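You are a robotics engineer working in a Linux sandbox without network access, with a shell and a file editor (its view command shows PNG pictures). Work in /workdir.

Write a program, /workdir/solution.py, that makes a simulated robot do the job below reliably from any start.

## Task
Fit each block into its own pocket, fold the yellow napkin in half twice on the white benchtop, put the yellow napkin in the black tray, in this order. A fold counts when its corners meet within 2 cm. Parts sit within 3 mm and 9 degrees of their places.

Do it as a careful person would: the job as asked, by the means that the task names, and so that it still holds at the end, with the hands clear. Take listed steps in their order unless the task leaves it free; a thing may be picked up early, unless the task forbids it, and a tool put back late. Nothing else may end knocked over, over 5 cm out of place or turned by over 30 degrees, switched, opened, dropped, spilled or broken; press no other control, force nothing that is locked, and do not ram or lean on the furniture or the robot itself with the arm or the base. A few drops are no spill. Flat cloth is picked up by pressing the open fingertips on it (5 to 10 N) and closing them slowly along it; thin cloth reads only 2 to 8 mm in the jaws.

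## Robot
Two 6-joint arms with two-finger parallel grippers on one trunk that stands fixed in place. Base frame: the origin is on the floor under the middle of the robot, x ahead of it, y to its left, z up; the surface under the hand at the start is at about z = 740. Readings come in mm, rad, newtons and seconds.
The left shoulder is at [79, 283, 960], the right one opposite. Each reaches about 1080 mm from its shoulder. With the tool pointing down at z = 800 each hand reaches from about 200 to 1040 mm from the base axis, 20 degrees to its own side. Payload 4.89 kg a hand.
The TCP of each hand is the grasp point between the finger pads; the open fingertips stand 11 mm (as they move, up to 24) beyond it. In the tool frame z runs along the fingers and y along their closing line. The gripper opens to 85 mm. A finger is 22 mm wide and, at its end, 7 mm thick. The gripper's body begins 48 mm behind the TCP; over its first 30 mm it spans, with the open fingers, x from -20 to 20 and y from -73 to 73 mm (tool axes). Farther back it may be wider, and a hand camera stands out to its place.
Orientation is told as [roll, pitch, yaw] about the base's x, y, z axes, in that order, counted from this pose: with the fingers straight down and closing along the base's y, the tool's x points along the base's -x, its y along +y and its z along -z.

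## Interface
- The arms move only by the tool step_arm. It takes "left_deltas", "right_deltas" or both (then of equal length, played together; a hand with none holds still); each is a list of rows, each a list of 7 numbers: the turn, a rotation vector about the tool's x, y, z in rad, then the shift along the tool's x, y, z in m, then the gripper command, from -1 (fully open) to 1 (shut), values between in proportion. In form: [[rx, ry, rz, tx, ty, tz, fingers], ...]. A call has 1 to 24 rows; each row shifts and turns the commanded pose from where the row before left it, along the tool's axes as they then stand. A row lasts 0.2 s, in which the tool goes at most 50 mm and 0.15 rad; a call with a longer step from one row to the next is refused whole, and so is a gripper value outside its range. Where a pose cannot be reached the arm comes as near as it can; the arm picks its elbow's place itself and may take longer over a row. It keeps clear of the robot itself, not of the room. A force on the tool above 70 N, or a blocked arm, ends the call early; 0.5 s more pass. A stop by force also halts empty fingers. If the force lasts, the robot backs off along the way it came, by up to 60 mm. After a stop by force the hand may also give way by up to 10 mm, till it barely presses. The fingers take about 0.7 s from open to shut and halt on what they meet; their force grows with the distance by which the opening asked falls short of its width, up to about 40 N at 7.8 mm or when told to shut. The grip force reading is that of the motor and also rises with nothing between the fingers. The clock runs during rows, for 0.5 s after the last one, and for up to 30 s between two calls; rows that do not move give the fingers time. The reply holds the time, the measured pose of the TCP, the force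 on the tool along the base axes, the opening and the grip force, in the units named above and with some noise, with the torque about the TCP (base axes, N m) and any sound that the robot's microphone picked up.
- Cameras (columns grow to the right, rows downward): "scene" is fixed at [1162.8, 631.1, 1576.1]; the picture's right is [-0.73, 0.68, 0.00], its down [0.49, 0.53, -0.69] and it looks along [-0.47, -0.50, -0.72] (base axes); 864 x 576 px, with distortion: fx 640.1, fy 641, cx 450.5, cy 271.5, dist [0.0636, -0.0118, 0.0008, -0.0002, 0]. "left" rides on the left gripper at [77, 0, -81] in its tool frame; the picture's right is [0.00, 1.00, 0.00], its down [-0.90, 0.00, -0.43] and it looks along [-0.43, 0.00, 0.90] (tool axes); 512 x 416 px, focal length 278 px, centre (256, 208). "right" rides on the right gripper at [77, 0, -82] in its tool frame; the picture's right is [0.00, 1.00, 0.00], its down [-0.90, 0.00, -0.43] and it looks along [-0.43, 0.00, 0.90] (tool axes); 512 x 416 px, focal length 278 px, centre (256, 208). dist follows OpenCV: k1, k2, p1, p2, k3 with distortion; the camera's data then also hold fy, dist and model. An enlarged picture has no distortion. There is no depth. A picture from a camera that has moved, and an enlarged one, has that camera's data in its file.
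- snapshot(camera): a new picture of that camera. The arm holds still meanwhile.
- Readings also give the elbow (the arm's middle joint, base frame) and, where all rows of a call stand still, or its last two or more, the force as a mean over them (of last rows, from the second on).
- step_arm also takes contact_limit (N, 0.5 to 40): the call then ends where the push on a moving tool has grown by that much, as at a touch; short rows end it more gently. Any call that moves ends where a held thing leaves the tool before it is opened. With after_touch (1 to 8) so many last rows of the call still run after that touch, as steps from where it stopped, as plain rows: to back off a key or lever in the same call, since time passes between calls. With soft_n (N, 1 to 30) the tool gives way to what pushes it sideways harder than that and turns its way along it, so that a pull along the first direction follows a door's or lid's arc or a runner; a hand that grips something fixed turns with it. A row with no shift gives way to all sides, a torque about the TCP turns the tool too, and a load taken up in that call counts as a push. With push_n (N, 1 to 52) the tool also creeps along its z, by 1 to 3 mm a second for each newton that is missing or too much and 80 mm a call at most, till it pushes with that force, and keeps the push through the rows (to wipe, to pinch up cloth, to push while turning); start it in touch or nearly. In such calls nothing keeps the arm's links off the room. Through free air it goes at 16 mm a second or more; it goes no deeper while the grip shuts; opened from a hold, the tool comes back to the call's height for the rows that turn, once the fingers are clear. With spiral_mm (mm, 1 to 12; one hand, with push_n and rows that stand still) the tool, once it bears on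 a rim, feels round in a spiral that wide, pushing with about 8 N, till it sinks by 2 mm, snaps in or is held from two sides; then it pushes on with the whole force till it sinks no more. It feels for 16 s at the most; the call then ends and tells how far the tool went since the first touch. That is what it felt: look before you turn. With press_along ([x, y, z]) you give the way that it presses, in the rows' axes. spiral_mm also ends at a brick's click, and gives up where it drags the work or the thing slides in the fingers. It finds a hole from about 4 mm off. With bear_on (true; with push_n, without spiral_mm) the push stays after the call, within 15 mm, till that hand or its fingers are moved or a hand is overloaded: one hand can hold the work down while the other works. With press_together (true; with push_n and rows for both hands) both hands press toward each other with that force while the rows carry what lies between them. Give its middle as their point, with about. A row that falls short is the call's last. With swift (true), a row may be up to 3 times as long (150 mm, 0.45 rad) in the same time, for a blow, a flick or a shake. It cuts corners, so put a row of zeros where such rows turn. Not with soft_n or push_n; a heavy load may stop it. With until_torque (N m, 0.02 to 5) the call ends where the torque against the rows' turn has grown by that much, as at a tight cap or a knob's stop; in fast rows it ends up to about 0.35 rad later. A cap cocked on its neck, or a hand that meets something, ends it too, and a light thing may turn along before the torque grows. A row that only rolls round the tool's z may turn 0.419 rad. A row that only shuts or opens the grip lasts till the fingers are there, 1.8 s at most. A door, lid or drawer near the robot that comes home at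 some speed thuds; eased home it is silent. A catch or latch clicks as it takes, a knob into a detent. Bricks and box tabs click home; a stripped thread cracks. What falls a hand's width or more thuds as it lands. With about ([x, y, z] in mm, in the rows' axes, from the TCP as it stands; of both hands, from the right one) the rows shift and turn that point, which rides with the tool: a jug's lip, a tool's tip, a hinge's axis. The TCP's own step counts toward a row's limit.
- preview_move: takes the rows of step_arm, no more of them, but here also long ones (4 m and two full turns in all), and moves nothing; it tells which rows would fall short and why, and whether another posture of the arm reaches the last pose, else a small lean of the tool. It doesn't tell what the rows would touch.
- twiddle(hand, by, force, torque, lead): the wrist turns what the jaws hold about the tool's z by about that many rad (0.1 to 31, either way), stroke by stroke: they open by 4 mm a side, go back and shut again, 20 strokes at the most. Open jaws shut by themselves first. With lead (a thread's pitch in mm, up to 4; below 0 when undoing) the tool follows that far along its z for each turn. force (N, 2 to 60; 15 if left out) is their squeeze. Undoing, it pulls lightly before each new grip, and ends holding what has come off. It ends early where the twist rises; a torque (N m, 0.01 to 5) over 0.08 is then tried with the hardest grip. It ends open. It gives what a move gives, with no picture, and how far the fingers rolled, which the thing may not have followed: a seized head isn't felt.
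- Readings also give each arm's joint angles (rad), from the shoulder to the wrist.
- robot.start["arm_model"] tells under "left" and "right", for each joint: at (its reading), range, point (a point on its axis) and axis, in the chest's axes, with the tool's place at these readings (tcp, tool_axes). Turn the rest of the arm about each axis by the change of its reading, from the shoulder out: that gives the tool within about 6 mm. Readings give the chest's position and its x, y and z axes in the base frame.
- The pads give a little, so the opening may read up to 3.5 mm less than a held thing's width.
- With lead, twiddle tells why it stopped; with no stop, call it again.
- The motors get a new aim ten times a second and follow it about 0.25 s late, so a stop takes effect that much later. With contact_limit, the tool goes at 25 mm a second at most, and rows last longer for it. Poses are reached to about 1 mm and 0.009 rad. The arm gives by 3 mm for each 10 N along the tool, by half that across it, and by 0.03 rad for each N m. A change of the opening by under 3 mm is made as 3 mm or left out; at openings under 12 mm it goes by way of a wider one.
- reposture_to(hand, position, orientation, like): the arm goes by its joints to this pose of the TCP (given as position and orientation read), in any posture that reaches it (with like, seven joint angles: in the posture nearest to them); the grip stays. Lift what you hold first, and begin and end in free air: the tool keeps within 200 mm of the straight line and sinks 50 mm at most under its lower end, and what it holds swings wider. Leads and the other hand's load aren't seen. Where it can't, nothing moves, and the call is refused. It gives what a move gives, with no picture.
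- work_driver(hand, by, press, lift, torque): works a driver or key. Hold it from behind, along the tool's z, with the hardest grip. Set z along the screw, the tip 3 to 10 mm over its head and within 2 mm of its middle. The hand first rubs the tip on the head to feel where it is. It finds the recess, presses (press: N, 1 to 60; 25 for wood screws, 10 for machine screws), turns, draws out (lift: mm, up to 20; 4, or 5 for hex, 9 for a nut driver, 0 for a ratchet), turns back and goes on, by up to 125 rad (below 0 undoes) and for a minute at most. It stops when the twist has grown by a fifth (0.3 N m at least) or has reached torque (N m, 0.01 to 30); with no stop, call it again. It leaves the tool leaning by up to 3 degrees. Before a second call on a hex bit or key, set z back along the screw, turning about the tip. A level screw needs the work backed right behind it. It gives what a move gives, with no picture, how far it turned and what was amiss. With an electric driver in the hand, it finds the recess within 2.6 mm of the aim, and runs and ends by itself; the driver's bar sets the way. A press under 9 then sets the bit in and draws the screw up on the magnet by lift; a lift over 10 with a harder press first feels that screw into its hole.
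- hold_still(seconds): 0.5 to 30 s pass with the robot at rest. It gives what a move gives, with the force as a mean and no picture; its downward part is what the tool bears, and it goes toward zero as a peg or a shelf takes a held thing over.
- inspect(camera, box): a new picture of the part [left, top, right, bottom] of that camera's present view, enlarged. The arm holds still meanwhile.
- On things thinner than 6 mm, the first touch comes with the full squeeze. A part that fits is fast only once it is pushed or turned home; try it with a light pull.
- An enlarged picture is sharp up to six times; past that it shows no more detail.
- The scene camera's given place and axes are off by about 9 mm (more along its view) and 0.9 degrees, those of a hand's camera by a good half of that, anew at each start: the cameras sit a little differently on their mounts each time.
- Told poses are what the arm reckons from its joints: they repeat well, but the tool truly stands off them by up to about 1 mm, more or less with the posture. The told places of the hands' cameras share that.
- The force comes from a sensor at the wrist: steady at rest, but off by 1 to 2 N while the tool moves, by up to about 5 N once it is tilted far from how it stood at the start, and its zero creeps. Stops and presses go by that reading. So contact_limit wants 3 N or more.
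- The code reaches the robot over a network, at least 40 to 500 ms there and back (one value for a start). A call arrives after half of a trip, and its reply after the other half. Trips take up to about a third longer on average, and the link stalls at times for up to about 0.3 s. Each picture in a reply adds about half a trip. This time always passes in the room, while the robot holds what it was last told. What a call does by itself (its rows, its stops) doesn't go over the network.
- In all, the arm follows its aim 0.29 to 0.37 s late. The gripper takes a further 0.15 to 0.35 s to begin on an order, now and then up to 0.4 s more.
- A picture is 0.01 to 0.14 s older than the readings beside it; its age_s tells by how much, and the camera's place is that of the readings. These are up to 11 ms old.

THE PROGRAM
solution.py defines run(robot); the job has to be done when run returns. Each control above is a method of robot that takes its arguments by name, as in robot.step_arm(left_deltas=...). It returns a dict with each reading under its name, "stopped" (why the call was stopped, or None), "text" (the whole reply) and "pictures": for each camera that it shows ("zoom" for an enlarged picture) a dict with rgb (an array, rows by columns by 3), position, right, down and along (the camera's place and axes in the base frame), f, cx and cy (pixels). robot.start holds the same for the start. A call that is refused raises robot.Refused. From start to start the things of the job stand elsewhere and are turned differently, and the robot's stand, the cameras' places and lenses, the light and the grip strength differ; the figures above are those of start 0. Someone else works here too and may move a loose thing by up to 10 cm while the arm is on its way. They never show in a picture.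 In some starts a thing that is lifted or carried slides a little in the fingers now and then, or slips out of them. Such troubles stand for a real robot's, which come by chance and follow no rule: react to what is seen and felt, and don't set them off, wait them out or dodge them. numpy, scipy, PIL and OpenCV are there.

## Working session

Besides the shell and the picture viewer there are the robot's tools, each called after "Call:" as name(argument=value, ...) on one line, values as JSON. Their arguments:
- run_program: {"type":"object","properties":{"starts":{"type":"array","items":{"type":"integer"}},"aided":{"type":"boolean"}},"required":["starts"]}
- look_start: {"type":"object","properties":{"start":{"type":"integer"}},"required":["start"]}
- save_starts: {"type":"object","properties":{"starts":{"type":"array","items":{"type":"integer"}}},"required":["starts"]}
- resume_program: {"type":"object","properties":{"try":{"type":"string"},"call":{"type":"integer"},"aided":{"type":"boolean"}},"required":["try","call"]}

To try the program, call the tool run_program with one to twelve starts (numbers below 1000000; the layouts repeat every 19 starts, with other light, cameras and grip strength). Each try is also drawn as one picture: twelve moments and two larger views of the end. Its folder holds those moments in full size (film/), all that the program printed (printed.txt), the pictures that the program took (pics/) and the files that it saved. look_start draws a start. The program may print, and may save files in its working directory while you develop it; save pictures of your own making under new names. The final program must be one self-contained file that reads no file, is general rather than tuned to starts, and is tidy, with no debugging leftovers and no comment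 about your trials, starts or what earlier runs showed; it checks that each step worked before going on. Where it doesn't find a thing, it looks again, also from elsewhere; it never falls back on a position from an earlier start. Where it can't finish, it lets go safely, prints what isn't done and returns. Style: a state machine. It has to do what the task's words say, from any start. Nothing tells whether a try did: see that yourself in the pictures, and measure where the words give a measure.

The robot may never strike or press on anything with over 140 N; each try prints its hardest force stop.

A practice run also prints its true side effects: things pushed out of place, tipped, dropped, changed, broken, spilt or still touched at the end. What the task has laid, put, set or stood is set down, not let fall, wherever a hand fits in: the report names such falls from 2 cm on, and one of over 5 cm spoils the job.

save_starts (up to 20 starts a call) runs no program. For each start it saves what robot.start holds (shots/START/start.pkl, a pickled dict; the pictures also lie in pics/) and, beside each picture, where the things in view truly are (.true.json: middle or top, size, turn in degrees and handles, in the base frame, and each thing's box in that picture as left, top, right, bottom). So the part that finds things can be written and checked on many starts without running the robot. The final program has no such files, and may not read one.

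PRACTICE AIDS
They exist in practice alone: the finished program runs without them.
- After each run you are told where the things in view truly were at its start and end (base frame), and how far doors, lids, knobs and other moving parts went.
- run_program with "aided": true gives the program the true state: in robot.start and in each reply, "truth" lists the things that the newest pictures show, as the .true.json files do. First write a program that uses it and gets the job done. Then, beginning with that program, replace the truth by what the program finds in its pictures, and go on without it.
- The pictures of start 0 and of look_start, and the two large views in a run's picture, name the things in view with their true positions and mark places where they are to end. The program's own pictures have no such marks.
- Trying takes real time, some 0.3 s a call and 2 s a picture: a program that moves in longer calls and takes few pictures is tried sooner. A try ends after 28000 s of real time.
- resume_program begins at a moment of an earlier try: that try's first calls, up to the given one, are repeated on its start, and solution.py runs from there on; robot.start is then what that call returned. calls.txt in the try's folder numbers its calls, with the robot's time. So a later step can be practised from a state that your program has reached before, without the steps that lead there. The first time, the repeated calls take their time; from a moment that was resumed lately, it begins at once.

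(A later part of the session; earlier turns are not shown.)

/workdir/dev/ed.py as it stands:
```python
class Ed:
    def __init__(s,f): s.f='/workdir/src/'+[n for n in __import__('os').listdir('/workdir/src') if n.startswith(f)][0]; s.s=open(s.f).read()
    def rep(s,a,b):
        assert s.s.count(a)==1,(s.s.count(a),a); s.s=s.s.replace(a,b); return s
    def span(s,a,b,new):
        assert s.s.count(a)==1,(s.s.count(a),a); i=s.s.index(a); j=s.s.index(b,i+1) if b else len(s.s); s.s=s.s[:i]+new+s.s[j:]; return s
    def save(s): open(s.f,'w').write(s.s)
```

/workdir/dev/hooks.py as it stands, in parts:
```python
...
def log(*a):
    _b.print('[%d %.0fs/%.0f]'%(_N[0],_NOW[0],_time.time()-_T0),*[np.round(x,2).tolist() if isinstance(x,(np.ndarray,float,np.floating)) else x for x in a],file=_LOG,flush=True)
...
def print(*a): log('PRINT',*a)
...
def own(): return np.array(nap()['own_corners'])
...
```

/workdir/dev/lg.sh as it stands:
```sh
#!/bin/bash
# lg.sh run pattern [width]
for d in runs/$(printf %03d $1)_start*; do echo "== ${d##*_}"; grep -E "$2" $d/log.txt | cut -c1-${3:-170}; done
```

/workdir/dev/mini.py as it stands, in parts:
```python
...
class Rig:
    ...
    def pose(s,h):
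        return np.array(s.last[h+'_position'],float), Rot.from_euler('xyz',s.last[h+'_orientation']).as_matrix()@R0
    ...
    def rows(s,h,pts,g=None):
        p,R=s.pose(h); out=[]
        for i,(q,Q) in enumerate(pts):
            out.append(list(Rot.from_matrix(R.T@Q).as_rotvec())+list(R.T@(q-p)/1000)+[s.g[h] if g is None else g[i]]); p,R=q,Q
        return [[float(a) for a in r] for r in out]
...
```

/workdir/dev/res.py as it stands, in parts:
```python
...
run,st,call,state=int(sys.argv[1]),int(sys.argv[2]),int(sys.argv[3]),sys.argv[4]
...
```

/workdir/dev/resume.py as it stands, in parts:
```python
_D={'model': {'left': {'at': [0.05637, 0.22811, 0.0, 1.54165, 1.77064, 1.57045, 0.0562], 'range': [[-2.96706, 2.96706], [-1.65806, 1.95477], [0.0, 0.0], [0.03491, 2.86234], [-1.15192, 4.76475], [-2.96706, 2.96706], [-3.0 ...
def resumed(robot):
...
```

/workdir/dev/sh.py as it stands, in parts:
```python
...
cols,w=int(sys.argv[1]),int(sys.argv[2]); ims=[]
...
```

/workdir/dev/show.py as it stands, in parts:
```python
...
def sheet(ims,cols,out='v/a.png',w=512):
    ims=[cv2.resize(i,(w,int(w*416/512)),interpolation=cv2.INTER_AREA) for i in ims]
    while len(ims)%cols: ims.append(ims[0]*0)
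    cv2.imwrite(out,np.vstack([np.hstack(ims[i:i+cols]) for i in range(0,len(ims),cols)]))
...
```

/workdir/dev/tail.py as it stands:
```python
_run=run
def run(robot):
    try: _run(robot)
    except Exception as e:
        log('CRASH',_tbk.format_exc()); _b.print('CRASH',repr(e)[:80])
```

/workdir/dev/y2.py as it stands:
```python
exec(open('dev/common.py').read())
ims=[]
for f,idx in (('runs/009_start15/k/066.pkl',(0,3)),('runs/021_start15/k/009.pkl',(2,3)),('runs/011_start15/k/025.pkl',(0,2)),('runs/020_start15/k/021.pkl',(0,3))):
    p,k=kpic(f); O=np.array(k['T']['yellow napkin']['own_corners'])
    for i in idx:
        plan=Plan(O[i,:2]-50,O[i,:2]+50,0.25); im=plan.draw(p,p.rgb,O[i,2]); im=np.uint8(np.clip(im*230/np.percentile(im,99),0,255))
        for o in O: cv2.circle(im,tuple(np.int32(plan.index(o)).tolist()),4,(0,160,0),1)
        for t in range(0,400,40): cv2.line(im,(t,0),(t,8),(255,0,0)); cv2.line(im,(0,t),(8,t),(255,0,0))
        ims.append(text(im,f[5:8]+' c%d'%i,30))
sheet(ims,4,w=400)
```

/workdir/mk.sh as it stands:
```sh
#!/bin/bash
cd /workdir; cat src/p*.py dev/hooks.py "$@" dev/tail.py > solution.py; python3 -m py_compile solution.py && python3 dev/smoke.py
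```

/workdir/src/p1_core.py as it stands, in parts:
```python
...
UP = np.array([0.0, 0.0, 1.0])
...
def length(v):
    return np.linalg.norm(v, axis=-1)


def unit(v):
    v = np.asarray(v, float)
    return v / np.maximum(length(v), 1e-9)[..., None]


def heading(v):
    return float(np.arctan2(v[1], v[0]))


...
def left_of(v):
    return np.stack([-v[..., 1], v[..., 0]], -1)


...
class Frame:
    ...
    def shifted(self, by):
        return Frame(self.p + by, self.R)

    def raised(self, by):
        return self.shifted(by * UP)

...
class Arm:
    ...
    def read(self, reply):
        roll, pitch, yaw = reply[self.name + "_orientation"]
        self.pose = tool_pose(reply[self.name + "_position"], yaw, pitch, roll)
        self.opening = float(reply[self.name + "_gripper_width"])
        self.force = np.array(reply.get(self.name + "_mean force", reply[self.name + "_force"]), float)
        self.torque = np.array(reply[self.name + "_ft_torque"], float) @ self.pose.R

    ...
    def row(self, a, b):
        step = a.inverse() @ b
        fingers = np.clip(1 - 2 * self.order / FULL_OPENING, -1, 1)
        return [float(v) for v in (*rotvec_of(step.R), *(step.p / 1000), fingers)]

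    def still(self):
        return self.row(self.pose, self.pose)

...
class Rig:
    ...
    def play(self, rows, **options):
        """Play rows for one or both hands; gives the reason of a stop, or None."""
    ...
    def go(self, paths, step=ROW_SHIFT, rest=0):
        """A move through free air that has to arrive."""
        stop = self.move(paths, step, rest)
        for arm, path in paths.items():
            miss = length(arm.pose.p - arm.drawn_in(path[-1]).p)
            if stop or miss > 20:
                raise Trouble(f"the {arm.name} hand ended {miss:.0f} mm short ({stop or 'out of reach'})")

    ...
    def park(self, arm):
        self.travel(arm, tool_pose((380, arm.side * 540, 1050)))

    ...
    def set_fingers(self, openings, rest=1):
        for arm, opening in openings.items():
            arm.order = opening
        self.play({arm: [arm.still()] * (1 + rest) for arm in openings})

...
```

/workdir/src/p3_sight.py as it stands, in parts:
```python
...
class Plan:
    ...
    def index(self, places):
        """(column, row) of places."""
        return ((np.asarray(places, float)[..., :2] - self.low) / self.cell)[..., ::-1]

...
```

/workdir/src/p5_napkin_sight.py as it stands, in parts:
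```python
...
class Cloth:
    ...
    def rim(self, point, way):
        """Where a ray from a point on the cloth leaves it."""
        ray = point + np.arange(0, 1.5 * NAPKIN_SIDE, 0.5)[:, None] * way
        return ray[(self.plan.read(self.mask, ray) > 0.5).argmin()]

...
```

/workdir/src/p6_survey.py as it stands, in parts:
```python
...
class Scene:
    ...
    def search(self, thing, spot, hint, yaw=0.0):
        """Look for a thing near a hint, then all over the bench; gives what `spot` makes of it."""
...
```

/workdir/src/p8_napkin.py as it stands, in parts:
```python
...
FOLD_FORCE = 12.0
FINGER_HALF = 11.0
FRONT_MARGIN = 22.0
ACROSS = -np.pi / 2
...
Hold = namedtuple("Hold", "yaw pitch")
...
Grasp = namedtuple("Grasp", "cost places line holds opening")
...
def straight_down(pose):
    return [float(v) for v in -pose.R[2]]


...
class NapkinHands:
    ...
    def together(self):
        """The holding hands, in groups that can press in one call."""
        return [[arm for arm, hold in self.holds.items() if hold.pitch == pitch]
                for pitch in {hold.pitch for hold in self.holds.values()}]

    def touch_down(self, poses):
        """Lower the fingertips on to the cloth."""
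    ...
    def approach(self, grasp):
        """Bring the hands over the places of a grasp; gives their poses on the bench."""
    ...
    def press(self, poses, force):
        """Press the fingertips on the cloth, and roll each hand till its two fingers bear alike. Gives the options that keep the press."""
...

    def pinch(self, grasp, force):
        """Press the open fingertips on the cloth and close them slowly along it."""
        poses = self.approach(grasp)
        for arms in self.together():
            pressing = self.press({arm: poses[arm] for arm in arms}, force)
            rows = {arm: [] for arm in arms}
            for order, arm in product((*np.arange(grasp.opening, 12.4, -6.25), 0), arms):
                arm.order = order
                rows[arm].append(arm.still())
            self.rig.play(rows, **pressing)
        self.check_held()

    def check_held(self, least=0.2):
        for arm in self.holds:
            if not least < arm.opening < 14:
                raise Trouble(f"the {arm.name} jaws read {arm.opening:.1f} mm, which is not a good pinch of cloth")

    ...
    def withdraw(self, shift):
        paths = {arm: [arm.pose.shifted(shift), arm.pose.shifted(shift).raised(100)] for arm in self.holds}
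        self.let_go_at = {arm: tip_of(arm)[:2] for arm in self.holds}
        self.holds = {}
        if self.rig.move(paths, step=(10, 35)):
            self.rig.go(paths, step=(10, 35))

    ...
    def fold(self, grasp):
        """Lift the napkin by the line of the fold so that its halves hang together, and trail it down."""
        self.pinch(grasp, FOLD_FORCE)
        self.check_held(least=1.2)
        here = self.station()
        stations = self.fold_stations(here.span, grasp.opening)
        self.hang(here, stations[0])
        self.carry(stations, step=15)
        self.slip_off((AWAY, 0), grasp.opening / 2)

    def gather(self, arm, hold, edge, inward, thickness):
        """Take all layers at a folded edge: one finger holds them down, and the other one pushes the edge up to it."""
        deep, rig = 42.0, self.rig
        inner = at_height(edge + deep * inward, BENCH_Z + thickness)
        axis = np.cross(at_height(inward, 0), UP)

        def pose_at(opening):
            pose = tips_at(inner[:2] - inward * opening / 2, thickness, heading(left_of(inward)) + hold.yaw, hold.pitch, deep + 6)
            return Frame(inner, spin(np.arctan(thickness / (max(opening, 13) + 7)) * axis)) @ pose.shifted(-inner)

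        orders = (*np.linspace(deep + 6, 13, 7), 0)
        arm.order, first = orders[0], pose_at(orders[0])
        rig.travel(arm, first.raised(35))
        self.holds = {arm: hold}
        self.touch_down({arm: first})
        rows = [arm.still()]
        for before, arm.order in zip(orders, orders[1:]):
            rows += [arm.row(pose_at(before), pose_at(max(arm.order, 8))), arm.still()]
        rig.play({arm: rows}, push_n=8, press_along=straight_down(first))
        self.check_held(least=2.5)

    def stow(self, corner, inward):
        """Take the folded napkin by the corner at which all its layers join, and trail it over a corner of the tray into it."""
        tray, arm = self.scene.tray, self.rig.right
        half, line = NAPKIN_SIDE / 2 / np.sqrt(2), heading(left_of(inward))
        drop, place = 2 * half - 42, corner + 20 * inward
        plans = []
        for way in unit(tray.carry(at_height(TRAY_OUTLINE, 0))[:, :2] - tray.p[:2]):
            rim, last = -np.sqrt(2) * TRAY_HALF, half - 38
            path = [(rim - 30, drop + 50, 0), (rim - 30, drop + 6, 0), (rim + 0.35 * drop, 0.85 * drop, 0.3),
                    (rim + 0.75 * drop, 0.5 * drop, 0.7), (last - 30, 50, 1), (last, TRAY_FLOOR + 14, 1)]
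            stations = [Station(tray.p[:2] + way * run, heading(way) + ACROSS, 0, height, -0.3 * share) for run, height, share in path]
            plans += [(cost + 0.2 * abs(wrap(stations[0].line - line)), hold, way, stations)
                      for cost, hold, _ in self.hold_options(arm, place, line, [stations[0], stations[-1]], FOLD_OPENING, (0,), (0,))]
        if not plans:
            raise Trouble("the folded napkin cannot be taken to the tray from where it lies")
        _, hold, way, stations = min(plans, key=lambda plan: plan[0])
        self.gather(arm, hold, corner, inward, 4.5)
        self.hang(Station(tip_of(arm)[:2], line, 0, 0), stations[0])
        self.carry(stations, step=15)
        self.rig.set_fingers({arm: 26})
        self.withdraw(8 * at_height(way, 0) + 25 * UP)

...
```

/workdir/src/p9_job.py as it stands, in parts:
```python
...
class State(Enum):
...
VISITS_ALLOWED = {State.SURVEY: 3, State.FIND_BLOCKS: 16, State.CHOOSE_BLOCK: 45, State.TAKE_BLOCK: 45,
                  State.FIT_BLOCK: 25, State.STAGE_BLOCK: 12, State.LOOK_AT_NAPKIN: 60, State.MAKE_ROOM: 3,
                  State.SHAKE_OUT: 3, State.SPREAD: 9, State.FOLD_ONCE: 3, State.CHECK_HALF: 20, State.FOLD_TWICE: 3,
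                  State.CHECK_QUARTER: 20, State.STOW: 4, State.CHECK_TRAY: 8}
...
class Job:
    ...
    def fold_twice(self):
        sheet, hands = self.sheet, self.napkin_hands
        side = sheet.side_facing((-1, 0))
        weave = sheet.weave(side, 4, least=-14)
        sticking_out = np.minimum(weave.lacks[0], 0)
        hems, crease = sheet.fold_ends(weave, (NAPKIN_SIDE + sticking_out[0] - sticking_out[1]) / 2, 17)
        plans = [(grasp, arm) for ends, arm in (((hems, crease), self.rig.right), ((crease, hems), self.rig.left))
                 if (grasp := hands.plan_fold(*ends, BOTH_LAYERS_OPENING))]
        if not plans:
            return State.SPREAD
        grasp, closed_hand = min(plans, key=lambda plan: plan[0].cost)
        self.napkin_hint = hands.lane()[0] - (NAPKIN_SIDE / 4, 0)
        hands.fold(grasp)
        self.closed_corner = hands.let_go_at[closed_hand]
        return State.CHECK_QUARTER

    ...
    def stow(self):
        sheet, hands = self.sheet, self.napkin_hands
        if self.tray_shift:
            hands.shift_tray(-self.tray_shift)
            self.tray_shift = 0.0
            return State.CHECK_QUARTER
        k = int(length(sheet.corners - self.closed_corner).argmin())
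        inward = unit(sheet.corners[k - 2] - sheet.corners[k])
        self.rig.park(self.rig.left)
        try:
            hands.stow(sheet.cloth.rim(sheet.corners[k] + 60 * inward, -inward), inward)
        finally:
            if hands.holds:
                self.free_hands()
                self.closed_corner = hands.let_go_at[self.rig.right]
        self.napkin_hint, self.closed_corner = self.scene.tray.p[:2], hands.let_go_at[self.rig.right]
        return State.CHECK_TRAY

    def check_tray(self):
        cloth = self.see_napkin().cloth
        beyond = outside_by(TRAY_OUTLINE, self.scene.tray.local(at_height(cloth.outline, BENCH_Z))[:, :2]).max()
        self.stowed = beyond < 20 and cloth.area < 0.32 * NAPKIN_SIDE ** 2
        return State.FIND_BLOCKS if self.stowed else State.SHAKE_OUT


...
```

View /workdir/v/a.png

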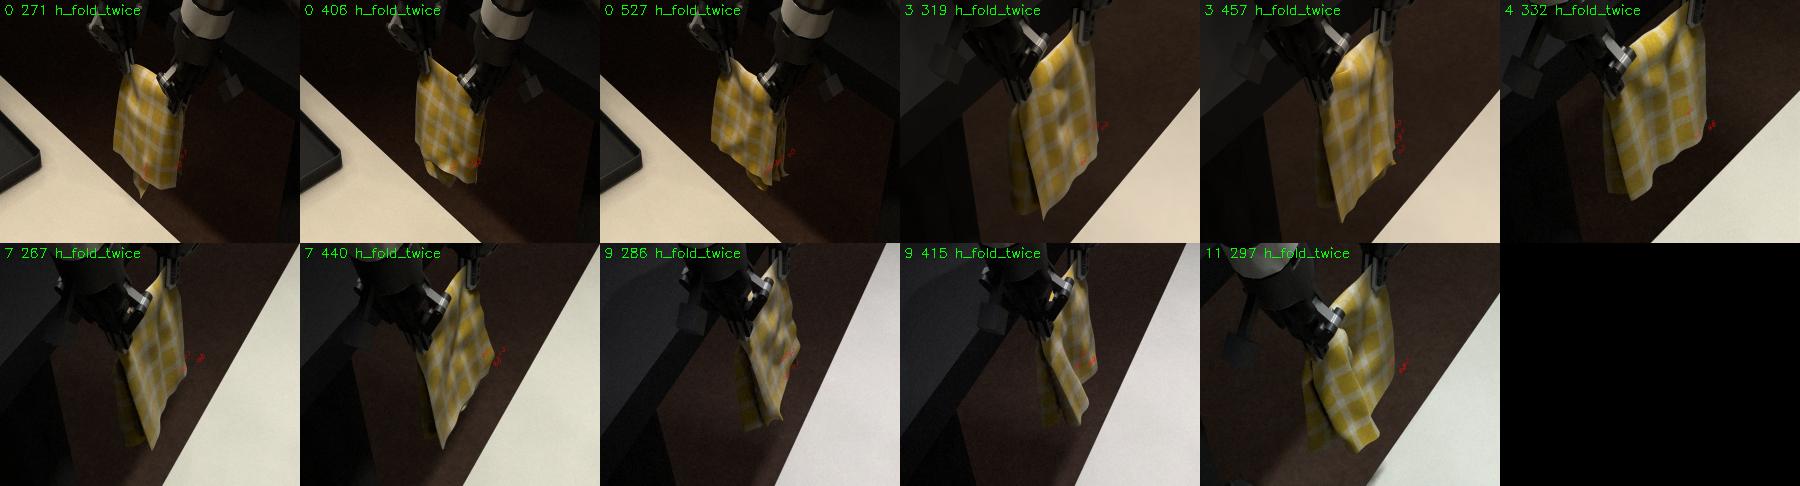

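```bash
cd /workdir; cat > dev/a1.py <<'E'
import re,glob,sys,ast,numpy as np
for d in sorted(glob.glob('runs/%03d_*'%int(sys.argv[1]))):
    L=open(d+'/log.txt').read().split('\n')
    for i,l in enumerate(L):
        if 'STATE fold_twice' in l:
            half=[x for x in L[:i] if 'NAP check_half' in x][-1]; H=np.array(ast.literal_eval(re.search(r'\[\[.*\]\]',half)[0]))
            led=[x for x in L[:i] if 'LEDGES' in x][-1]
            j=next((k for k in range(i,len(L)) if 'NAP h_fold_twice' in L[k] or 'PRINT' in L[k]))
            if 'PRINT' in L[j]: continue
            G=np.array(ast.literal_eval(re.search(r'\[\[.*\]\]',L[j])[0]))
            seq=[]
            for x in L[i:j]:
                if 'PINCHED' in x: seq.append(x.split('PINCHED')[1]); break
                m=re.search(r'l p\[.*?a\[(.*?)\] f\[(.*?)\] t(\S+) w(\S+)',x)
                if m: seq.append('%s/%s/%s'%(m[1].split(', ')[2],m[2].split(', ')[2],m[3]))
            o=np.argsort(-H[:,1]); print(d[-7:],l.split()[0],'+y:',[(int(H[k,0]),int(H[k,2]-740),int(G[k,2])) for k in o[:2]],'-y:',[(int(H[k,0]),int(H[k,2]-740),int(G[k,2])) for k in o[2:]],'\n     ',' '.join(seq[1:]),'ledge',re.search(r'\[\[(.*?)\]',led)[1].split(', ')[2])
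E
python3 dev/a1.py 37; python3 dev/sh.py 6 300 37_0,37_3,37_4,37_7,37_9,37_11 p_fold_twice x
```

```text
_start0 [259 +y: [(604, 1, 777), (601, 1, 738)] -y: [(609, 2, 796), (614, 1, 733)] 
      0.001/0.2/-0.13 0.002/0.2/-0.12 0.005/2.5/-0.16 0.006/8.6/-0.32 0.006/11.7/-0.24 0.007/13.2/-0.20  [12.0, 6.8] ledge -2
_start0 [394 +y: [(612, 1, 746), (609, 1, 788)] -y: [(602, 1, 764), (604, 1, 793)] 
      -0.004/0.6/-0.13 0.003/0.3/-0.09 0.005/1.9/-0.10 0.009/7.9/-0.41 0.01/12.0/-0.11 0.007/12.9/-0.20  [2.0, 3.6] ledge 0
_start0 [514 +y: [(604, 4, 769), (605, 5, 793)] -y: [(604, 9, 794), (609, 16, 799)] 
      0.004/0.3/-0.13 -0.003/-0.3/-0.04 0.004/1.5/-0.21 0.005/8.5/-0.35 0.005/11.7/-0.38 0.009/11.6/-0.16 0.012/12.9/-0.18  [3.2, 2.4] ledge -1
start11 [286 +y: [(611, 1, 788), (626, 1, 790)] -y: [(610, 3, 792), (610, 1, 787)] 
      -0.003/-0.1/0.06 0.005/0.5/0.04 -0.004/2.5/-0.02 -0.005/8.2/0.04 -0.005/13.4/0.08  [3.6, 4.4] ledge -1
_start2 [423 +y: [(505, 9, 793), (519, 8, 810)] -y: [(522, 21, 800), (513, 1, 773)] 
      0.001/-0.4/-0.13 -0.005/-0.0/-0.14 0.002/0.8/-0.11 0.004/11.2/-0.25 0.0/12.3/-0.04  [2.9, 3.8] ledge -1
_start3 [308 +y: [(507, 1, 788), (507, 1, 789)] -y: [(513, 5, 795), (524, 1, 756)] 
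      0.001/0.3/-0.04 0.002/0.3/-0.10 -0.002/2.4/-0.05 0.0/9.1/-0.15 -0.007/13.0/0.09  [3.3, 2.9] ledge -2
_start3 [446 +y: [(517, 5, 772), (513, 4, 789)] -y: [(505, 1, 778), (510, 1, 791)] 
      -0.002/1.3/0.05 -0.002/1.4/0.03 -0.004/2.7/0.10 -0.008/8.5/0.19 -0.005/13.0/0.20  [3.5, 5.5] ledge -2
_start4 [321 +y: [(456, 2, 791), (453, 1, 794)] -y: [(465, 13, 802), (453, 1, 771)] 
      -0.003/-1.4/0.04 -0.003/-1.0/0.06 0.0/-0.2/0.17 -0.005/9.7/0.14 -0.002/13.6/0.16  [3.2, 3.6] ledge 2
_start7 [256 +y: [(504, 2, 791), (501, 1, 792)] -y: [(504, 4, 797), (507, 6, 780)] 
      -0.002/-0.6/0.16 0.003/-1.0/0.09 -0.002/0.0/0.11 0.002/10.4/-0.07 -0.002/13.6/0.12  [4.3, 3.2] ledge -3
_start7 [429 +y: [(512, 1, 786), (508, 1, 807)] -y: [(505, 1, 792), (506, 1, 794)] 
      0.0/-1.2/0.04 -0.001/-1.3/0.05 0.003/0.8/0.05 0.0/9.6/-0.03 -0.007/13.0/0.04  [2.7, 3.5] ledge -1
_start9 [275 +y: [(469, 4, 801), (468, 12, 791)] -y: [(466, 2, 801), (463, 1, 771)] 
      0.002/-0.8/-0.08 -0.002/0.2/-0.04 -0.002/1.3/-0.00 -0.002/9.4/-0.08 -0.002/12.9/0.05  [5.9, 2.3] ledge 0
_start9 [404 +y: [(454, 1, 792), (469, 3, 802)] -y: [(458, 5, 802), (459, 5, 783)] 
      -0.002/-0.5/-0.03 -0.002/-0.2/-0.02 -0.002/1.7/-0.00 -0.004/9.8/-0.03 -0.007/13.1/0.01  [3.1, 3.9] ledge -2
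```

View /workdir/v/a.png

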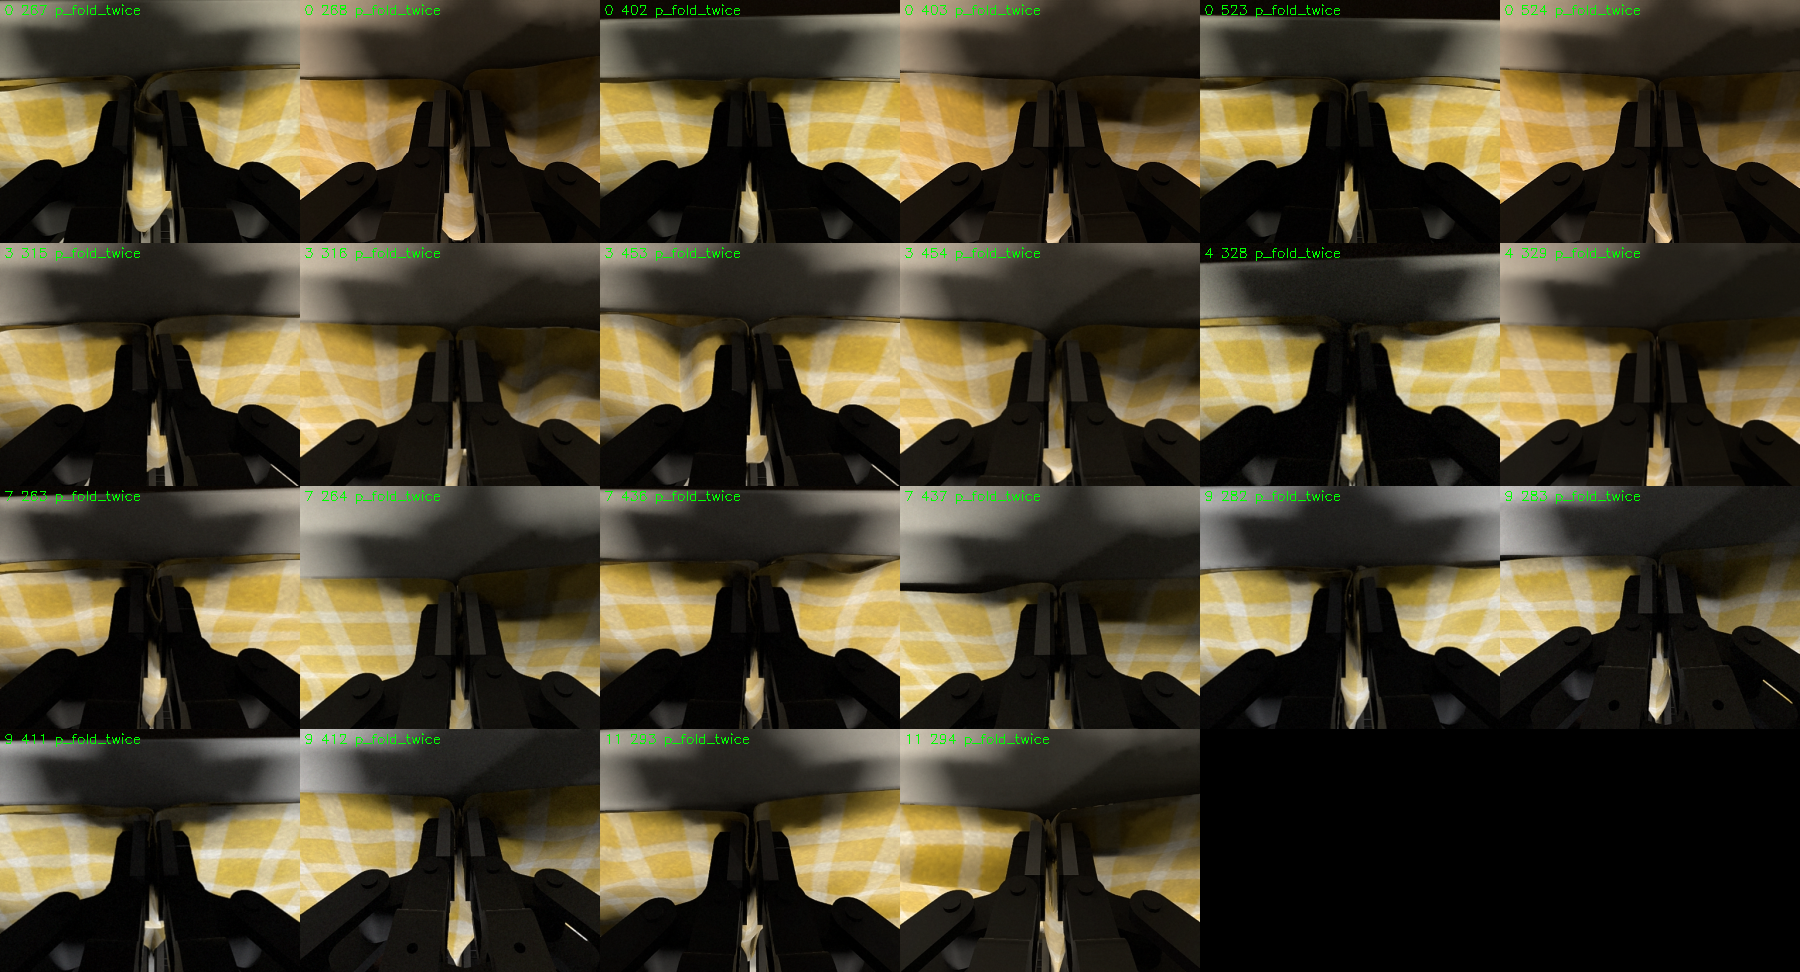

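```bash
cd /workdir; python3 dev/sh.py 6 300 37_11,37_4,37_7,37_9 p_stow,h_stow,s_check_tray x
```

```text
(no output)
```

View /workdir/v/a.png

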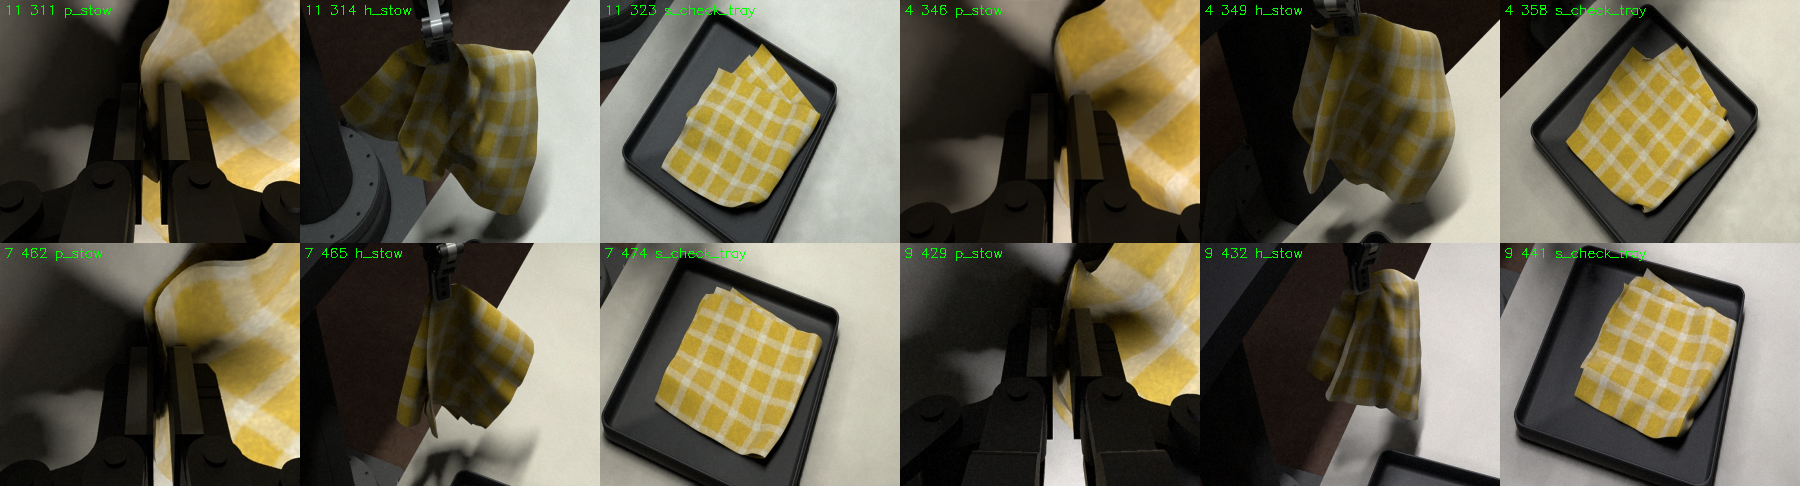

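```bash
cd /workdir
python3 dev/res.py 32 15 333 CHECK_HALF; cat > dev/y1.py <<'E'
def truth(job):
    job.rig.call('snapshot',camera='scene'); return own().copy()
def stretch(job,O):
    H,rig=job.napkin_hands,job.rig; o=np.argsort(-O[:,1]); x=O[:,0].mean()
    P={rig.left:np.array([x+45,O[o[1],1]-22]),rig.right:np.array([x+45,O[o[2],1]+22])}
    g=Grasp(0,P,ACROSS,{rig.left:Hold(0,0),rig.right:Hold(np.pi,0)},50)
    poses=H.approach(g); H.touch_down(poses); d=max(0,(338-(O[o[1],1]-O[o[2],1]))/2)+2
    n=int(d/6)+1
    rig.play({a:[a.still()]*2+[a.row(a.pose,a.pose.shifted((0,a.side*d/n,0)))]*n for a in poses},push_n=8,press_along=straight_down(poses[rig.left]))
    H.withdraw(20*UP)
def trial(job,off,force,opening,mode='',leans=(0.3,0.3),inset=17):
    H,rig=job.napkin_hands,job.rig; O=truth(job); o=np.argsort(-O[:,1])
    a,b=O[o[:2],:2].mean(0),O[o[2:],:2].mean(0); u=unit(a-b); v=-left_of(u); m=(a+b)/2+off*u
    P={rig.left:m+inset*v,rig.right:m+(170-17)*v}
    g=Grasp(0,P,heading(v),{rig.left:Hold(0,-leans[0]),rig.right:Hold(np.pi,-leans[1])},opening)
    poses=H.approach(g)
    for arms in ([[rig.right],[rig.left]] if 'seq' in mode or leans[0]!=leans[1] else [rig.arms]):
        pr=H.press({a:poses[a] for a in arms},force); rows={a:[] for a in arms}
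        for order,arm in product((*np.arange(opening,12.4,-(12.5 if 'fast' in mode else 6.25)),0),arms):
            arm.order=order; rows[arm].append(arm.still())
        rig.play(rows,**pr)
        if 'lift' in mode and arms==[rig.right]: rig.go({rig.right:[rig.right.pose.raised(35)]},step=10)
    Q=truth(job); w=[a.opening for a in rig.arms]
    mv=(Q-O)[:,:2]@u; log('TRIAL',off,force,opening,mode,leans,inset,'jaws',w,'+end',[(int(k),int(-mv[k])) for k in sorted(o[:2])],'-end',[(int(k),int(mv[k])) for k in sorted(o[2:])])
    rig.set_fingers({a:30 for a in rig.arms}); H.withdraw(50*UP); stretch(job,truth(job))
def run(robot):
    job=resumed(robot)
    for t in TRIALS:
        try: trial(job,*t)
        except Trouble as e: log('TRIAL',t,e); job.rig.set_fingers({a:40 for a in job.rig.arms}); job.napkin_hands.withdraw(30*UP)
E
echo "TRIALS=[(0,22,74),(-68,30,74),(68,12,74,'seq'),(-34,22,74),(34,22,74,'seq'),(-102,22,50)]" > dev/y2.py; ./mk.sh dev/resume.py dev/y1.py dev/y2.py
```

```text
smoke ok
```

Call:
resume_program(try="032_start15", call=333, aided=true)

```text
start 15: the program ran to its end; ended at 689 s after 26 calls; force stops 0; side effects: none; picture: runs/038_start15/film.png
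truly, at the start (base frame, mm): block board middle [955.0, 77.0, 750.0], turned 40.0 degrees; square block middle [925.0, 253.0, 761.0], turned 166.0 degrees; round block middle [708.0, 32.0, 761.0], turned -103.0 degrees; hexagonal block middle [652.0, -49.0, 761.0], turned -45.0 degrees; triangular block middle [817.0, 362.0, 761.0], turned 133.0 degrees; oblong block middle [677.0, 112.0, 761.0], turned -30.0 degrees; half-round block middle [810.0, 13.0, 761.0], turned -86.0 degrees; pentagonal block middle [741.0, 303.0, 761.0], turned 18.0 degrees; oval block middle [792.0, 108.0, 761.0], turned -159.0 degrees; trapezoid block middle [647.0, 395.0, 761.0], turned -75.0 degrees; yellow napkin middle [818.0, -199.0, 760.0], its own corners [[808.0, -108.0, 741.0], [742.0, -179.0, 741.0], [819.0, -292.0, 741.0], [905.0, -139.0, 741.0]], 27% lying open; white benchtop top [925.0, -150.0, 740.0], turned -90.0 degrees; kit tray top [770.0, -485.0, 744.0], turned -90.0 degrees; black tray middle [770.0, -485.0, 755.0], turned -90.0 degrees
truly, at the end (base frame, mm): block board middle [955.0, 77.0, 750.0], turned 40.0 degrees; square block middle [877.0, 84.0, 768.0], turned 129.0 degrees; round block middle [919.0, 119.0, 768.0], turned -95.0 degrees; hexagonal block middle [962.0, 155.0, 768.0], turned -21.0 degrees; triangular block middle [910.0, 37.0, 768.0], turned 160.0 degrees; oblong block middle [955.0, 77.0, 768.0], turned 39.0 degrees; half-round block middle [997.0, 114.0, 768.0], turned 40.0 degrees; pentagonal block middle [948.0, 0.0, 768.0], turned -33.0 degrees; oval block middle [990.0, 34.0, 768.0], turned -141.0 degrees; trapezoid block middle [1034.0, 69.0, 768.0], turned 40.0 degrees; yellow napkin middle [664.0, -216.0, 742.0], its own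 corners [[575.0, -58.0, 741.0], [578.0, -65.0, 755.0], [598.0, -388.0, 748.0], [595.0, -382.0, 748.0]], 49% lying open; white benchtop top [925.0, -150.0, 740.0], turned -90.0 degrees; kit tray top [770.0, -521.0, 744.0], turned -90.0 degrees; black tray middle [770.0, -521.0, 755.0], turned -90.0 degrees
CRASH StopIteration()
```

```bash
cd /workdir; dev/lg.sh 38 'TRIAL|CRASH|Error' 200
```

```text
== start15
[9 658s/46] TRIAL 0 22 74  (0.3, 0.3) 17 jaws [54.4, 61.4] +end [(0, 25), (1, 26)] -end [(2, 5), (3, 5)]
[21 687s/111] TRIAL (-68, 30, 74) the left hand ended 38 mm short (out of reach)
[22 689s/113] CRASH Traceback (most recent call last):
    except Trouble as e: log('TRIAL',t,e); job.rig.set_fingers({a:40 for a in job.rig.arms}); job.napkin_hands.withdraw(30*UP)
```

```bash
cd /workdir; sed -n 2,26p runs/038_start15/log.txt | cut -c1-330; grep -A9 "^\[455 .*STATE" runs/037_start1/log.txt | tail -4 | cut -c1-400
```

```text
[1 0s/5]   pic scene 
[2 638s/12]   step_arm 24  l p[624.8, -96.1, 865.7] a[0.014, -0.302, 0.002] f[-0.6, 1.3, -0.1] t0.18 w74.4 r p[768.9, -334.2, 866.9] a[-3.117, -0.297, -0.004] f[-0.2, -0.9, 0.0] t0.15 w74.0 stops so far: 1, the hardest at 70 N
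[3 644s/17]   step_arm 24  l p[626.1, -160.1, 865.7] a[0.014, -0.302, 0.002] f[-1.1, 1.8, 0.0] t0.26 w74.4 r p[769.4, -269.7, 867.2] a[0.222, -0.299, 0.003] f[0.4, -1.0, -0.3] t-0.11 w74.0 stops so far: 1, the hardest at 70 N
[4 649s/21]   step_arm 22  l p[626.8, -216.9, 826.9] a[0.014, -0.302, 0.0] f[-1.2, 1.5, 0.4] t0.20 w74.4 r p[769.2, -214.0, 828.5] a[-3.136, -0.299, 0.003] f[-0.4, -0.8, -0.1] t0.13 w74.0 stops so far: 1, the hardest at 70 N
[5 651s/23]   step_arm 4  l p[624.6, -216.4, 791.9] a[0.014, -0.302, 0.0] f[-0.4, 1.2, -0.1] t0.13 w74.4 r p[769.1, -212.6, 791.9] a[-3.136, -0.297, 0.003] f[-0.2, -0.6, -0.2] t0.11 w74.0 stops so far: 1, the hardest at 70 N
[6 654s/28]   step_arm 9 {'contact_limit': 4} l p[624.8, -216.5, 758.2] a[0.014, -0.302, 0.004] f[-0.9, 1.0, 1.5] t0.14 w74.4 r p[769.5, -212.6, 757.9] a[-3.128, -0.297, 0.002] f[-0.5, -1.3, 1.6] t0.17 w74.0 right hand out of reach, approached as far as the arm can: row 9 (row 9: joint 6 at its end (1 is at the shoulder); short 
[7 656s/36]   step_arm 3 {'push_n': 22, 'press_along': [0.29552020666133955, -0.0, 0.955336489125606]} l p[625.2, -217.8, 756.5] a[0.023, -0.3, -0.012] f[-0.3, 1.9, 14.7] t0.35 w75.8 r p[769.3, -211.9, 757.2] a[-3.127, -0.288, 0.007] f[-5.9, -1.6, 18.0] t0.05 w75.8 stops so far: 1, the hardest at 70 N
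[8 658s/45]   step_arm 11 {'push_n': 22, 'press_along': [0.29552020666133955, -0.0, 0.955336489125606]} l p[624.3, -222.0, 761.7] a[0.026, -0.3, -0.042] f[-2.1, -2.8, 22.1] t0.19 w54.4 r p[772.3, -211.3, 761.2] a[-3.127, -0.285, 0.0] f[-4.6, -1.0, 24.8] t0.07 w61.4 stops so far: 1, the hardest at 70 N stopped in row 4 (right han
[9 658s/46]   pic scene 
[9 658s/46] TRIAL 0 22 74  (0.3, 0.3) 17 jaws [54.4, 61.4] +end [(0, 25), (1, 26)] -end [(2, 5), (3, 5)]
[10 660s/55]   step_arm 2  l p[625.1, -223.1, 765.4] a[0.023, -0.302, -0.036] f[-2.2, 0.5, 9.0] t0.15 w28.1 r p[773.0, -210.9, 765.8] a[-3.128, -0.279, 0.0] f[-0.9, -0.8, 8.5] t0.09 w30.7 stops so far: 1, the hardest at 70 N
[11 661s/62]   step_arm 8  l p[624.8, -221.6, 793.9] a[0.023, -0.299, -0.031] f[-0.8, 1.6, -0.2] t0.24 w29.6 r p[772.6, -210.8, 796.3] a[-3.128, -0.283, 0.0] f[-0.7, -0.9, -0.3] t0.14 w30.3 stops so far: 1, the hardest at 70 N stopped in row 4 (left hand): the held thing left the tool; the commanded pose is now the measured one
[12 663s/66]   step_arm 6  l p[625.1, -222.7, 915.1] a[0.024, -0.302, -0.04] f[-1.0, 1.5, -0.3] t0.20 w29.6 r p[772.5, -210.9, 915.7] a[-3.128, -0.279, 0.0] f[-0.6, -0.8, -0.4] t0.14 w30.3 stops so far: 1, the hardest at 70 N
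[13 663s/67]   pic scene 
[14 668s/72]   step_arm 17  l p[632.5, -116.7, 830.2] a[-1.574, 0.004, 0.002] f[0.2, 0.0, 0.1] t-0.01 w49.6 r p[633.5, -337.8, 829.9] a[1.572, 0.002, 0.002] f[0.0, -0.9, -0.1] t0.01 w50.3 stops so far: 1, the hardest at 70 N
[15 670s/74]   step_arm 4  l p[632.4, -116.7, 794.2] a[-1.566, -0.002, -0.005] f[-0.1, 0.3, -0.2] t-0.06 w49.6 r p[632.9, -338.2, 794.2] a[1.572, 0.002, 0.0] f[0.2, -0.9, -0.3] t0.01 w50.3 stops so far: 1, the hardest at 70 N
[16 672s/81]   step_arm 9 {'contact_limit': 4} l p[633.7, -117.4, 762.9] a[-1.571, -0.0, -0.002] f[0.4, 0.2, 1.3] t0.04 w49.6 r p[632.9, -338.1, 763.2] a[1.572, 0.002, 0.002] f[-0.2, -0.8, 2.0] t0.02 w50.3 stops so far: 1, the hardest at 70 N stopped in row 9 (right hand): the force on the tool changed by as much as was asked; t
[17 675s/94]   step_arm 9 {'push_n': 8, 'press_along': [-0.0, -0.0, 1.0]} l p[633.6, -82.0, 762.4] a[-1.569, -0.007, 0.0] f[-0.8, -5.6, 8.7] t0.05 w50.0 r p[632.4, -374.3, 763.1] a[1.571, -0.005, -0.003] f[-0.2, 4.6, 8.3] t-0.01 w50.7 stops so far: 1, the hardest at 70 N
[18 677s/99]   step_arm 5  l p[633.4, -79.4, 878.0] a[-1.57, -0.0, 0.0] f[-0.2, 0.5, -0.2] t-0.05 w49.6 r p[632.2, -376.6, 879.2] a[1.567, -0.0, -0.004] f[0.0, -0.5, -0.5] t-0.00 w50.3 stops so far: 1, the hardest at 70 N
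[19 677s/101]   pic scene 
[20 683s/107]   step_arm 24  l p[612.9, -141.3, 869.2] a[-0.469, -0.206, -0.003] f[-1.0, 1.4, 0.1] t0.12 w74.7 r p[711.0, -393.0, 869.2] a[-1.573, -0.202, -0.005] f[-0.5, -0.4, -0.3] t-0.09 w74.4 stops so far: 1, the hardest at 70 N
[21 687s/111]   step_arm 15  l p[602.7, -290.1, 864.8] a[0.061, -0.302, 0.0] f[-0.6, 1.5, 0.2] t0.23 w74.7 r p[748.0, -293.2, 864.9] a[-3.061, -0.299, -0.012] f[-0.2, -1.0, -0.1] t0.15 w74.4 right hand out of reach, approached as far as the arm can: row 14 (row 14: joint 6 at its end (1 is at the shoulder); short by 12.0 mm and 
[21 687s/111] TRIAL (-68, 30, 74) the left hand ended 38 mm short (out of reach)
[22 689s/113]   step_arm 2  l p[602.6, -290.5, 864.8] a[0.061, -0.303, -0.002] f[-0.9, 1.7, 0.3] t0.28 w39.6 r p[748.2, -293.1, 865.2] a[-3.061, -0.297, -0.014] f[-0.1, -1.1, -0.2] t0.18 w40.3 stops so far: 1, the hardest at 70 N
[22 689s/113] CRASH Traceback (most recent call last):
[460 944s/1724]   step_arm 3 {'push_n': 12.0, 'press_along': [0.29552020666133955, -0.0, 0.955336489125606]} l p[463.9, -22.5, 756.7] a[0.016, -0.304, -0.002] f[-1.5, 0.9, 10.7] t0.17 w75.8 r p[605.9, -19.1, 758.3] a[-3.126, -0.299, 0.002] f[-3.3, -1.4, 9.6] t0.17 w75.8
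[461 948s/1735]   step_arm 11 {'push_n': 12.0, 'press_along': [0.29552020666133955, -0.0, 0.955336489125606]} l p[464.0, -22.9, 765.8] a[0.019, -0.306, -0.007] f[-1.7, 2.1, 14.6] t0.40 w33.3 r p[607.2, -18.7, 766.4] a[-3.128, -0.295, 0.0] f[-0.9, -1.5, 14.7] t0.17 w43.3 stopped in row 7 (right hand): the held thing left the tool; the commanded pose is now the measured one
[461 948s/1735] PINCHED [33.3, 43.3]
[461 948s/1735] PRINT FOLD_TWICE: the left jaws read 33.3 mm, which is not a good pinch of cloth
```

```bash
cd /workdir; cat > /tmp/e.py <<'E'
exec(open('dev/ed.py').read())
e=Ed('p8')
e.span("    def pinch(self, grasp, force):","    def check_held",'''    def close_along(self, arms, pressing):
        """Shut the fingers slowly while they press, going on where a finger's sticking and slipping ends the call."""
        for _ in range(4):
            rows = {arm: [] for arm in arms}
            for order, arm in product((*np.arange(max(arm.opening for arm in arms) - 1, 12.4, -6.25), 0), arms):
                arm.order = min(order, arm.opening)
                rows[arm].append(arm.still())
            if not self.rig.play(rows, **pressing):
                break

    def pinch(self, grasp, force):
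        """Press the open fingertips on the cloth and close them slowly along it."""
        poses = self.approach(grasp)
        for arms in self.together():
            self.close_along(arms, self.press({arm: poses[arm] for arm in arms}, force))
        self.check_held()

''')
e.save()
s=open('dev/y1.py').read()
i=s.index("        pr=H.press"); j=s.index("        if 'lift' in mode")
s=s[:i]+"        H.close_along(arms,H.press({a:poses[a] for a in arms},force))\n"+s[j:]
s=s.replace("rig.right:Hold(np.pi,-leans[1])","rig.right:Hold(0,leans[1])").replace("if 'seq' in mode or leans[0]!=leans[1] else [rig.arms]","if 'seq' in mode else [[rig.left],[rig.right]]")
s=s.replace("job.napkin_hands.withdraw(30*UP)","job.napkin_hands.holds=dict.fromkeys(job.rig.arms); job.napkin_hands.withdraw(30*UP)")
open('dev/y1.py','w').write(s)
E
python3 /tmp/e.py; echo "TRIALS=[(0,20,74,'seq'),(-68,12,74,'seq'),(68,20,50,'seq'),(-34,12,74,'seq lift'),(34,16,60,'seq'),(-102,7,74,'seq')]" > dev/y2.py; ./mk.sh dev/resume.py dev/y1.py dev/y2.py
```

```text
smoke ok
```

Call:
resume_program(try="032_start15", call=333, aided=true)

```text
start 15: the program ran to its end; ended at 915 s after 122 calls; force stops 0; side effects: kit napkin is still touched; picture: runs/039_start15/film.png
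truly, at the start (base frame, mm): block board middle [955.0, 77.0, 750.0], turned 40.0 degrees; square block middle [925.0, 253.0, 761.0], turned 166.0 degrees; round block middle [708.0, 32.0, 761.0], turned -103.0 degrees; hexagonal block middle [652.0, -49.0, 761.0], turned -45.0 degrees; triangular block middle [817.0, 362.0, 761.0], turned 133.0 degrees; oblong block middle [677.0, 112.0, 761.0], turned -30.0 degrees; half-round block middle [810.0, 13.0, 761.0], turned -86.0 degrees; pentagonal block middle [741.0, 303.0, 761.0], turned 18.0 degrees; oval block middle [792.0, 108.0, 761.0], turned -159.0 degrees; trapezoid block middle [647.0, 395.0, 761.0], turned -75.0 degrees; yellow napkin middle [818.0, -199.0, 760.0], its own corners [[808.0, -108.0, 741.0], [742.0, -179.0, 741.0], [819.0, -292.0, 741.0], [905.0, -139.0, 741.0]], 27% lying open; white benchtop top [925.0, -150.0, 740.0], turned -90.0 degrees; kit tray top [770.0, -485.0, 744.0], turned -90.0 degrees; black tray middle [770.0, -485.0, 755.0], turned -90.0 degrees
truly, at the end (base frame, mm): block board middle [955.0, 77.0, 750.0], turned 40.0 degrees; square block middle [877.0, 84.0, 768.0], turned 129.0 degrees; round block middle [919.0, 119.0, 768.0], turned -95.0 degrees; hexagonal block middle [962.0, 155.0, 768.0], turned -21.0 degrees; triangular block middle [910.0, 37.0, 768.0], turned 160.0 degrees; oblong block middle [955.0, 77.0, 768.0], turned 39.0 degrees; half-round block middle [997.0, 114.0, 768.0], turned 40.0 degrees; pentagonal block middle [948.0, 0.0, 768.0], turned -33.0 degrees; oval block middle [990.0, 34.0, 768.0], turned -141.0 degrees; trapezoid block middle [1034.0, 69.0, 768.0], turned 40.0 degrees; yellow napkin middle [671.0, -256.0, 786.0], its own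 corners [[603.0, -80.0, 741.0], [648.0, -95.0, 797.0], [643.0, -412.0, 792.0], [595.0, -412.0, 749.0]], 40% lying open; white benchtop top [925.0, -150.0, 740.0], turned -90.0 degrees; kit tray top [771.0, -529.0, 744.0], turned -88.0 degrees; black tray middle [771.0, -529.0, 755.0], turned -88.0 degrees
```

```bash
cd /workdir; dev/lg.sh 39 'TRIAL|CRASH|Error' 200
```

```text
== start15
[12 663s/105] TRIAL 0 20 74 seq (0.3, 0.3) 17 jaws [3.3, 0.0] +end [(0, 39), (1, 45)] -end [(2, 41), (3, 39)]
[30 708s/253] TRIAL -68 12 74 seq (0.3, 0.3) 17 jaws [3.3, 2.2] +end [(0, 41), (1, 47)] -end [(2, 30), (3, 26)]
[48 756s/426] TRIAL 68 20 50 seq (0.3, 0.3) 17 jaws [2.2, 4.1] +end [(0, 20), (1, 22)] -end [(2, 25), (3, 22)]
[71 809s/590] TRIAL -34 12 74 seq lift (0.3, 0.3) 17 jaws [6.7, 2.2] +end [(0, 43), (1, 46)] -end [(2, 34), (3, 28)]
[89 852s/722] TRIAL 34 16 60 seq (0.3, 0.3) 17 jaws [5.2, 1.9] +end [(0, 22), (1, 41)] -end [(2, 33), (3, 31)]
[110 897s/875] TRIAL -102 7 74 seq (0.3, 0.3) 17 jaws [3.3, 2.2] +end [(0, 45), (1, 47)] -end [(2, 24), (3, 22)]
```

```bash
cd /workdir
cat > /tmp/e.py <<'E'
exec(open('dev/ed.py').read())
e=Ed('p8')
e.rep("deep, rig = 42.0, self.rig","deep, rig = GATHER_DEPTH, self.rig")
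e.rep("FINGER_HALF = 11.0\n","GATHER_DEPTH = 42.0\nFINGER_HALF = 11.0\n")
e.rep("self.check_held(least=2.5)","self.check_held(least=1.2)")
e.rep("Take the folded napkin by the corner at which all its layers join, and","Take the folded napkin by its four corners, and")
e.save()
e=Ed('p9')
e.rep("self.closed_corner = hands.let_go_at[closed_hand]","self.closed_corner = hands.let_go_at[closed_hand]")
e.span("        k = int(length(sheet.corners - self.closed_corner)","    def check_tray",'''        k = int(length(sheet.corners - self.closed_corner).argmax())
        inward = unit(sheet.corners[k - 2] - sheet.corners[k])
        self.rig.park(self.rig.left)
        hands.stow(sheet.cloth.rim(sheet.corners[k] + 60 * inward, -inward), inward)
        self.napkin_hint = self.scene.tray.p[:2]
        return State.CHECK_TRAY

''')
e.save()
E
python3 /tmp/e.py; python3 dev/res.py 35 15 373 CHECK_QUARTER; sed -i "s/'tray': \[770.0, -521.0\]/'tray': [770.0, -486.0]/" dev/resume.py
cat > dev/x9.py <<'E'
def run(robot):
    job=resumed(robot); job.napkin_hint=np.array([690,-215.]); job.closed_corner=np.array([780,-300.])
    VISITS_ALLOWED[State.SHAKE_OUT]=0; VISITS_ALLOWED[State.FIND_BLOCKS]=0; VISITS_ALLOWED[State.STOW]=1
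    job.run(State.CHECK_QUARTER)
E
./mk.sh dev/resume.py dev/x9.py
```

```text
smoke ok
```

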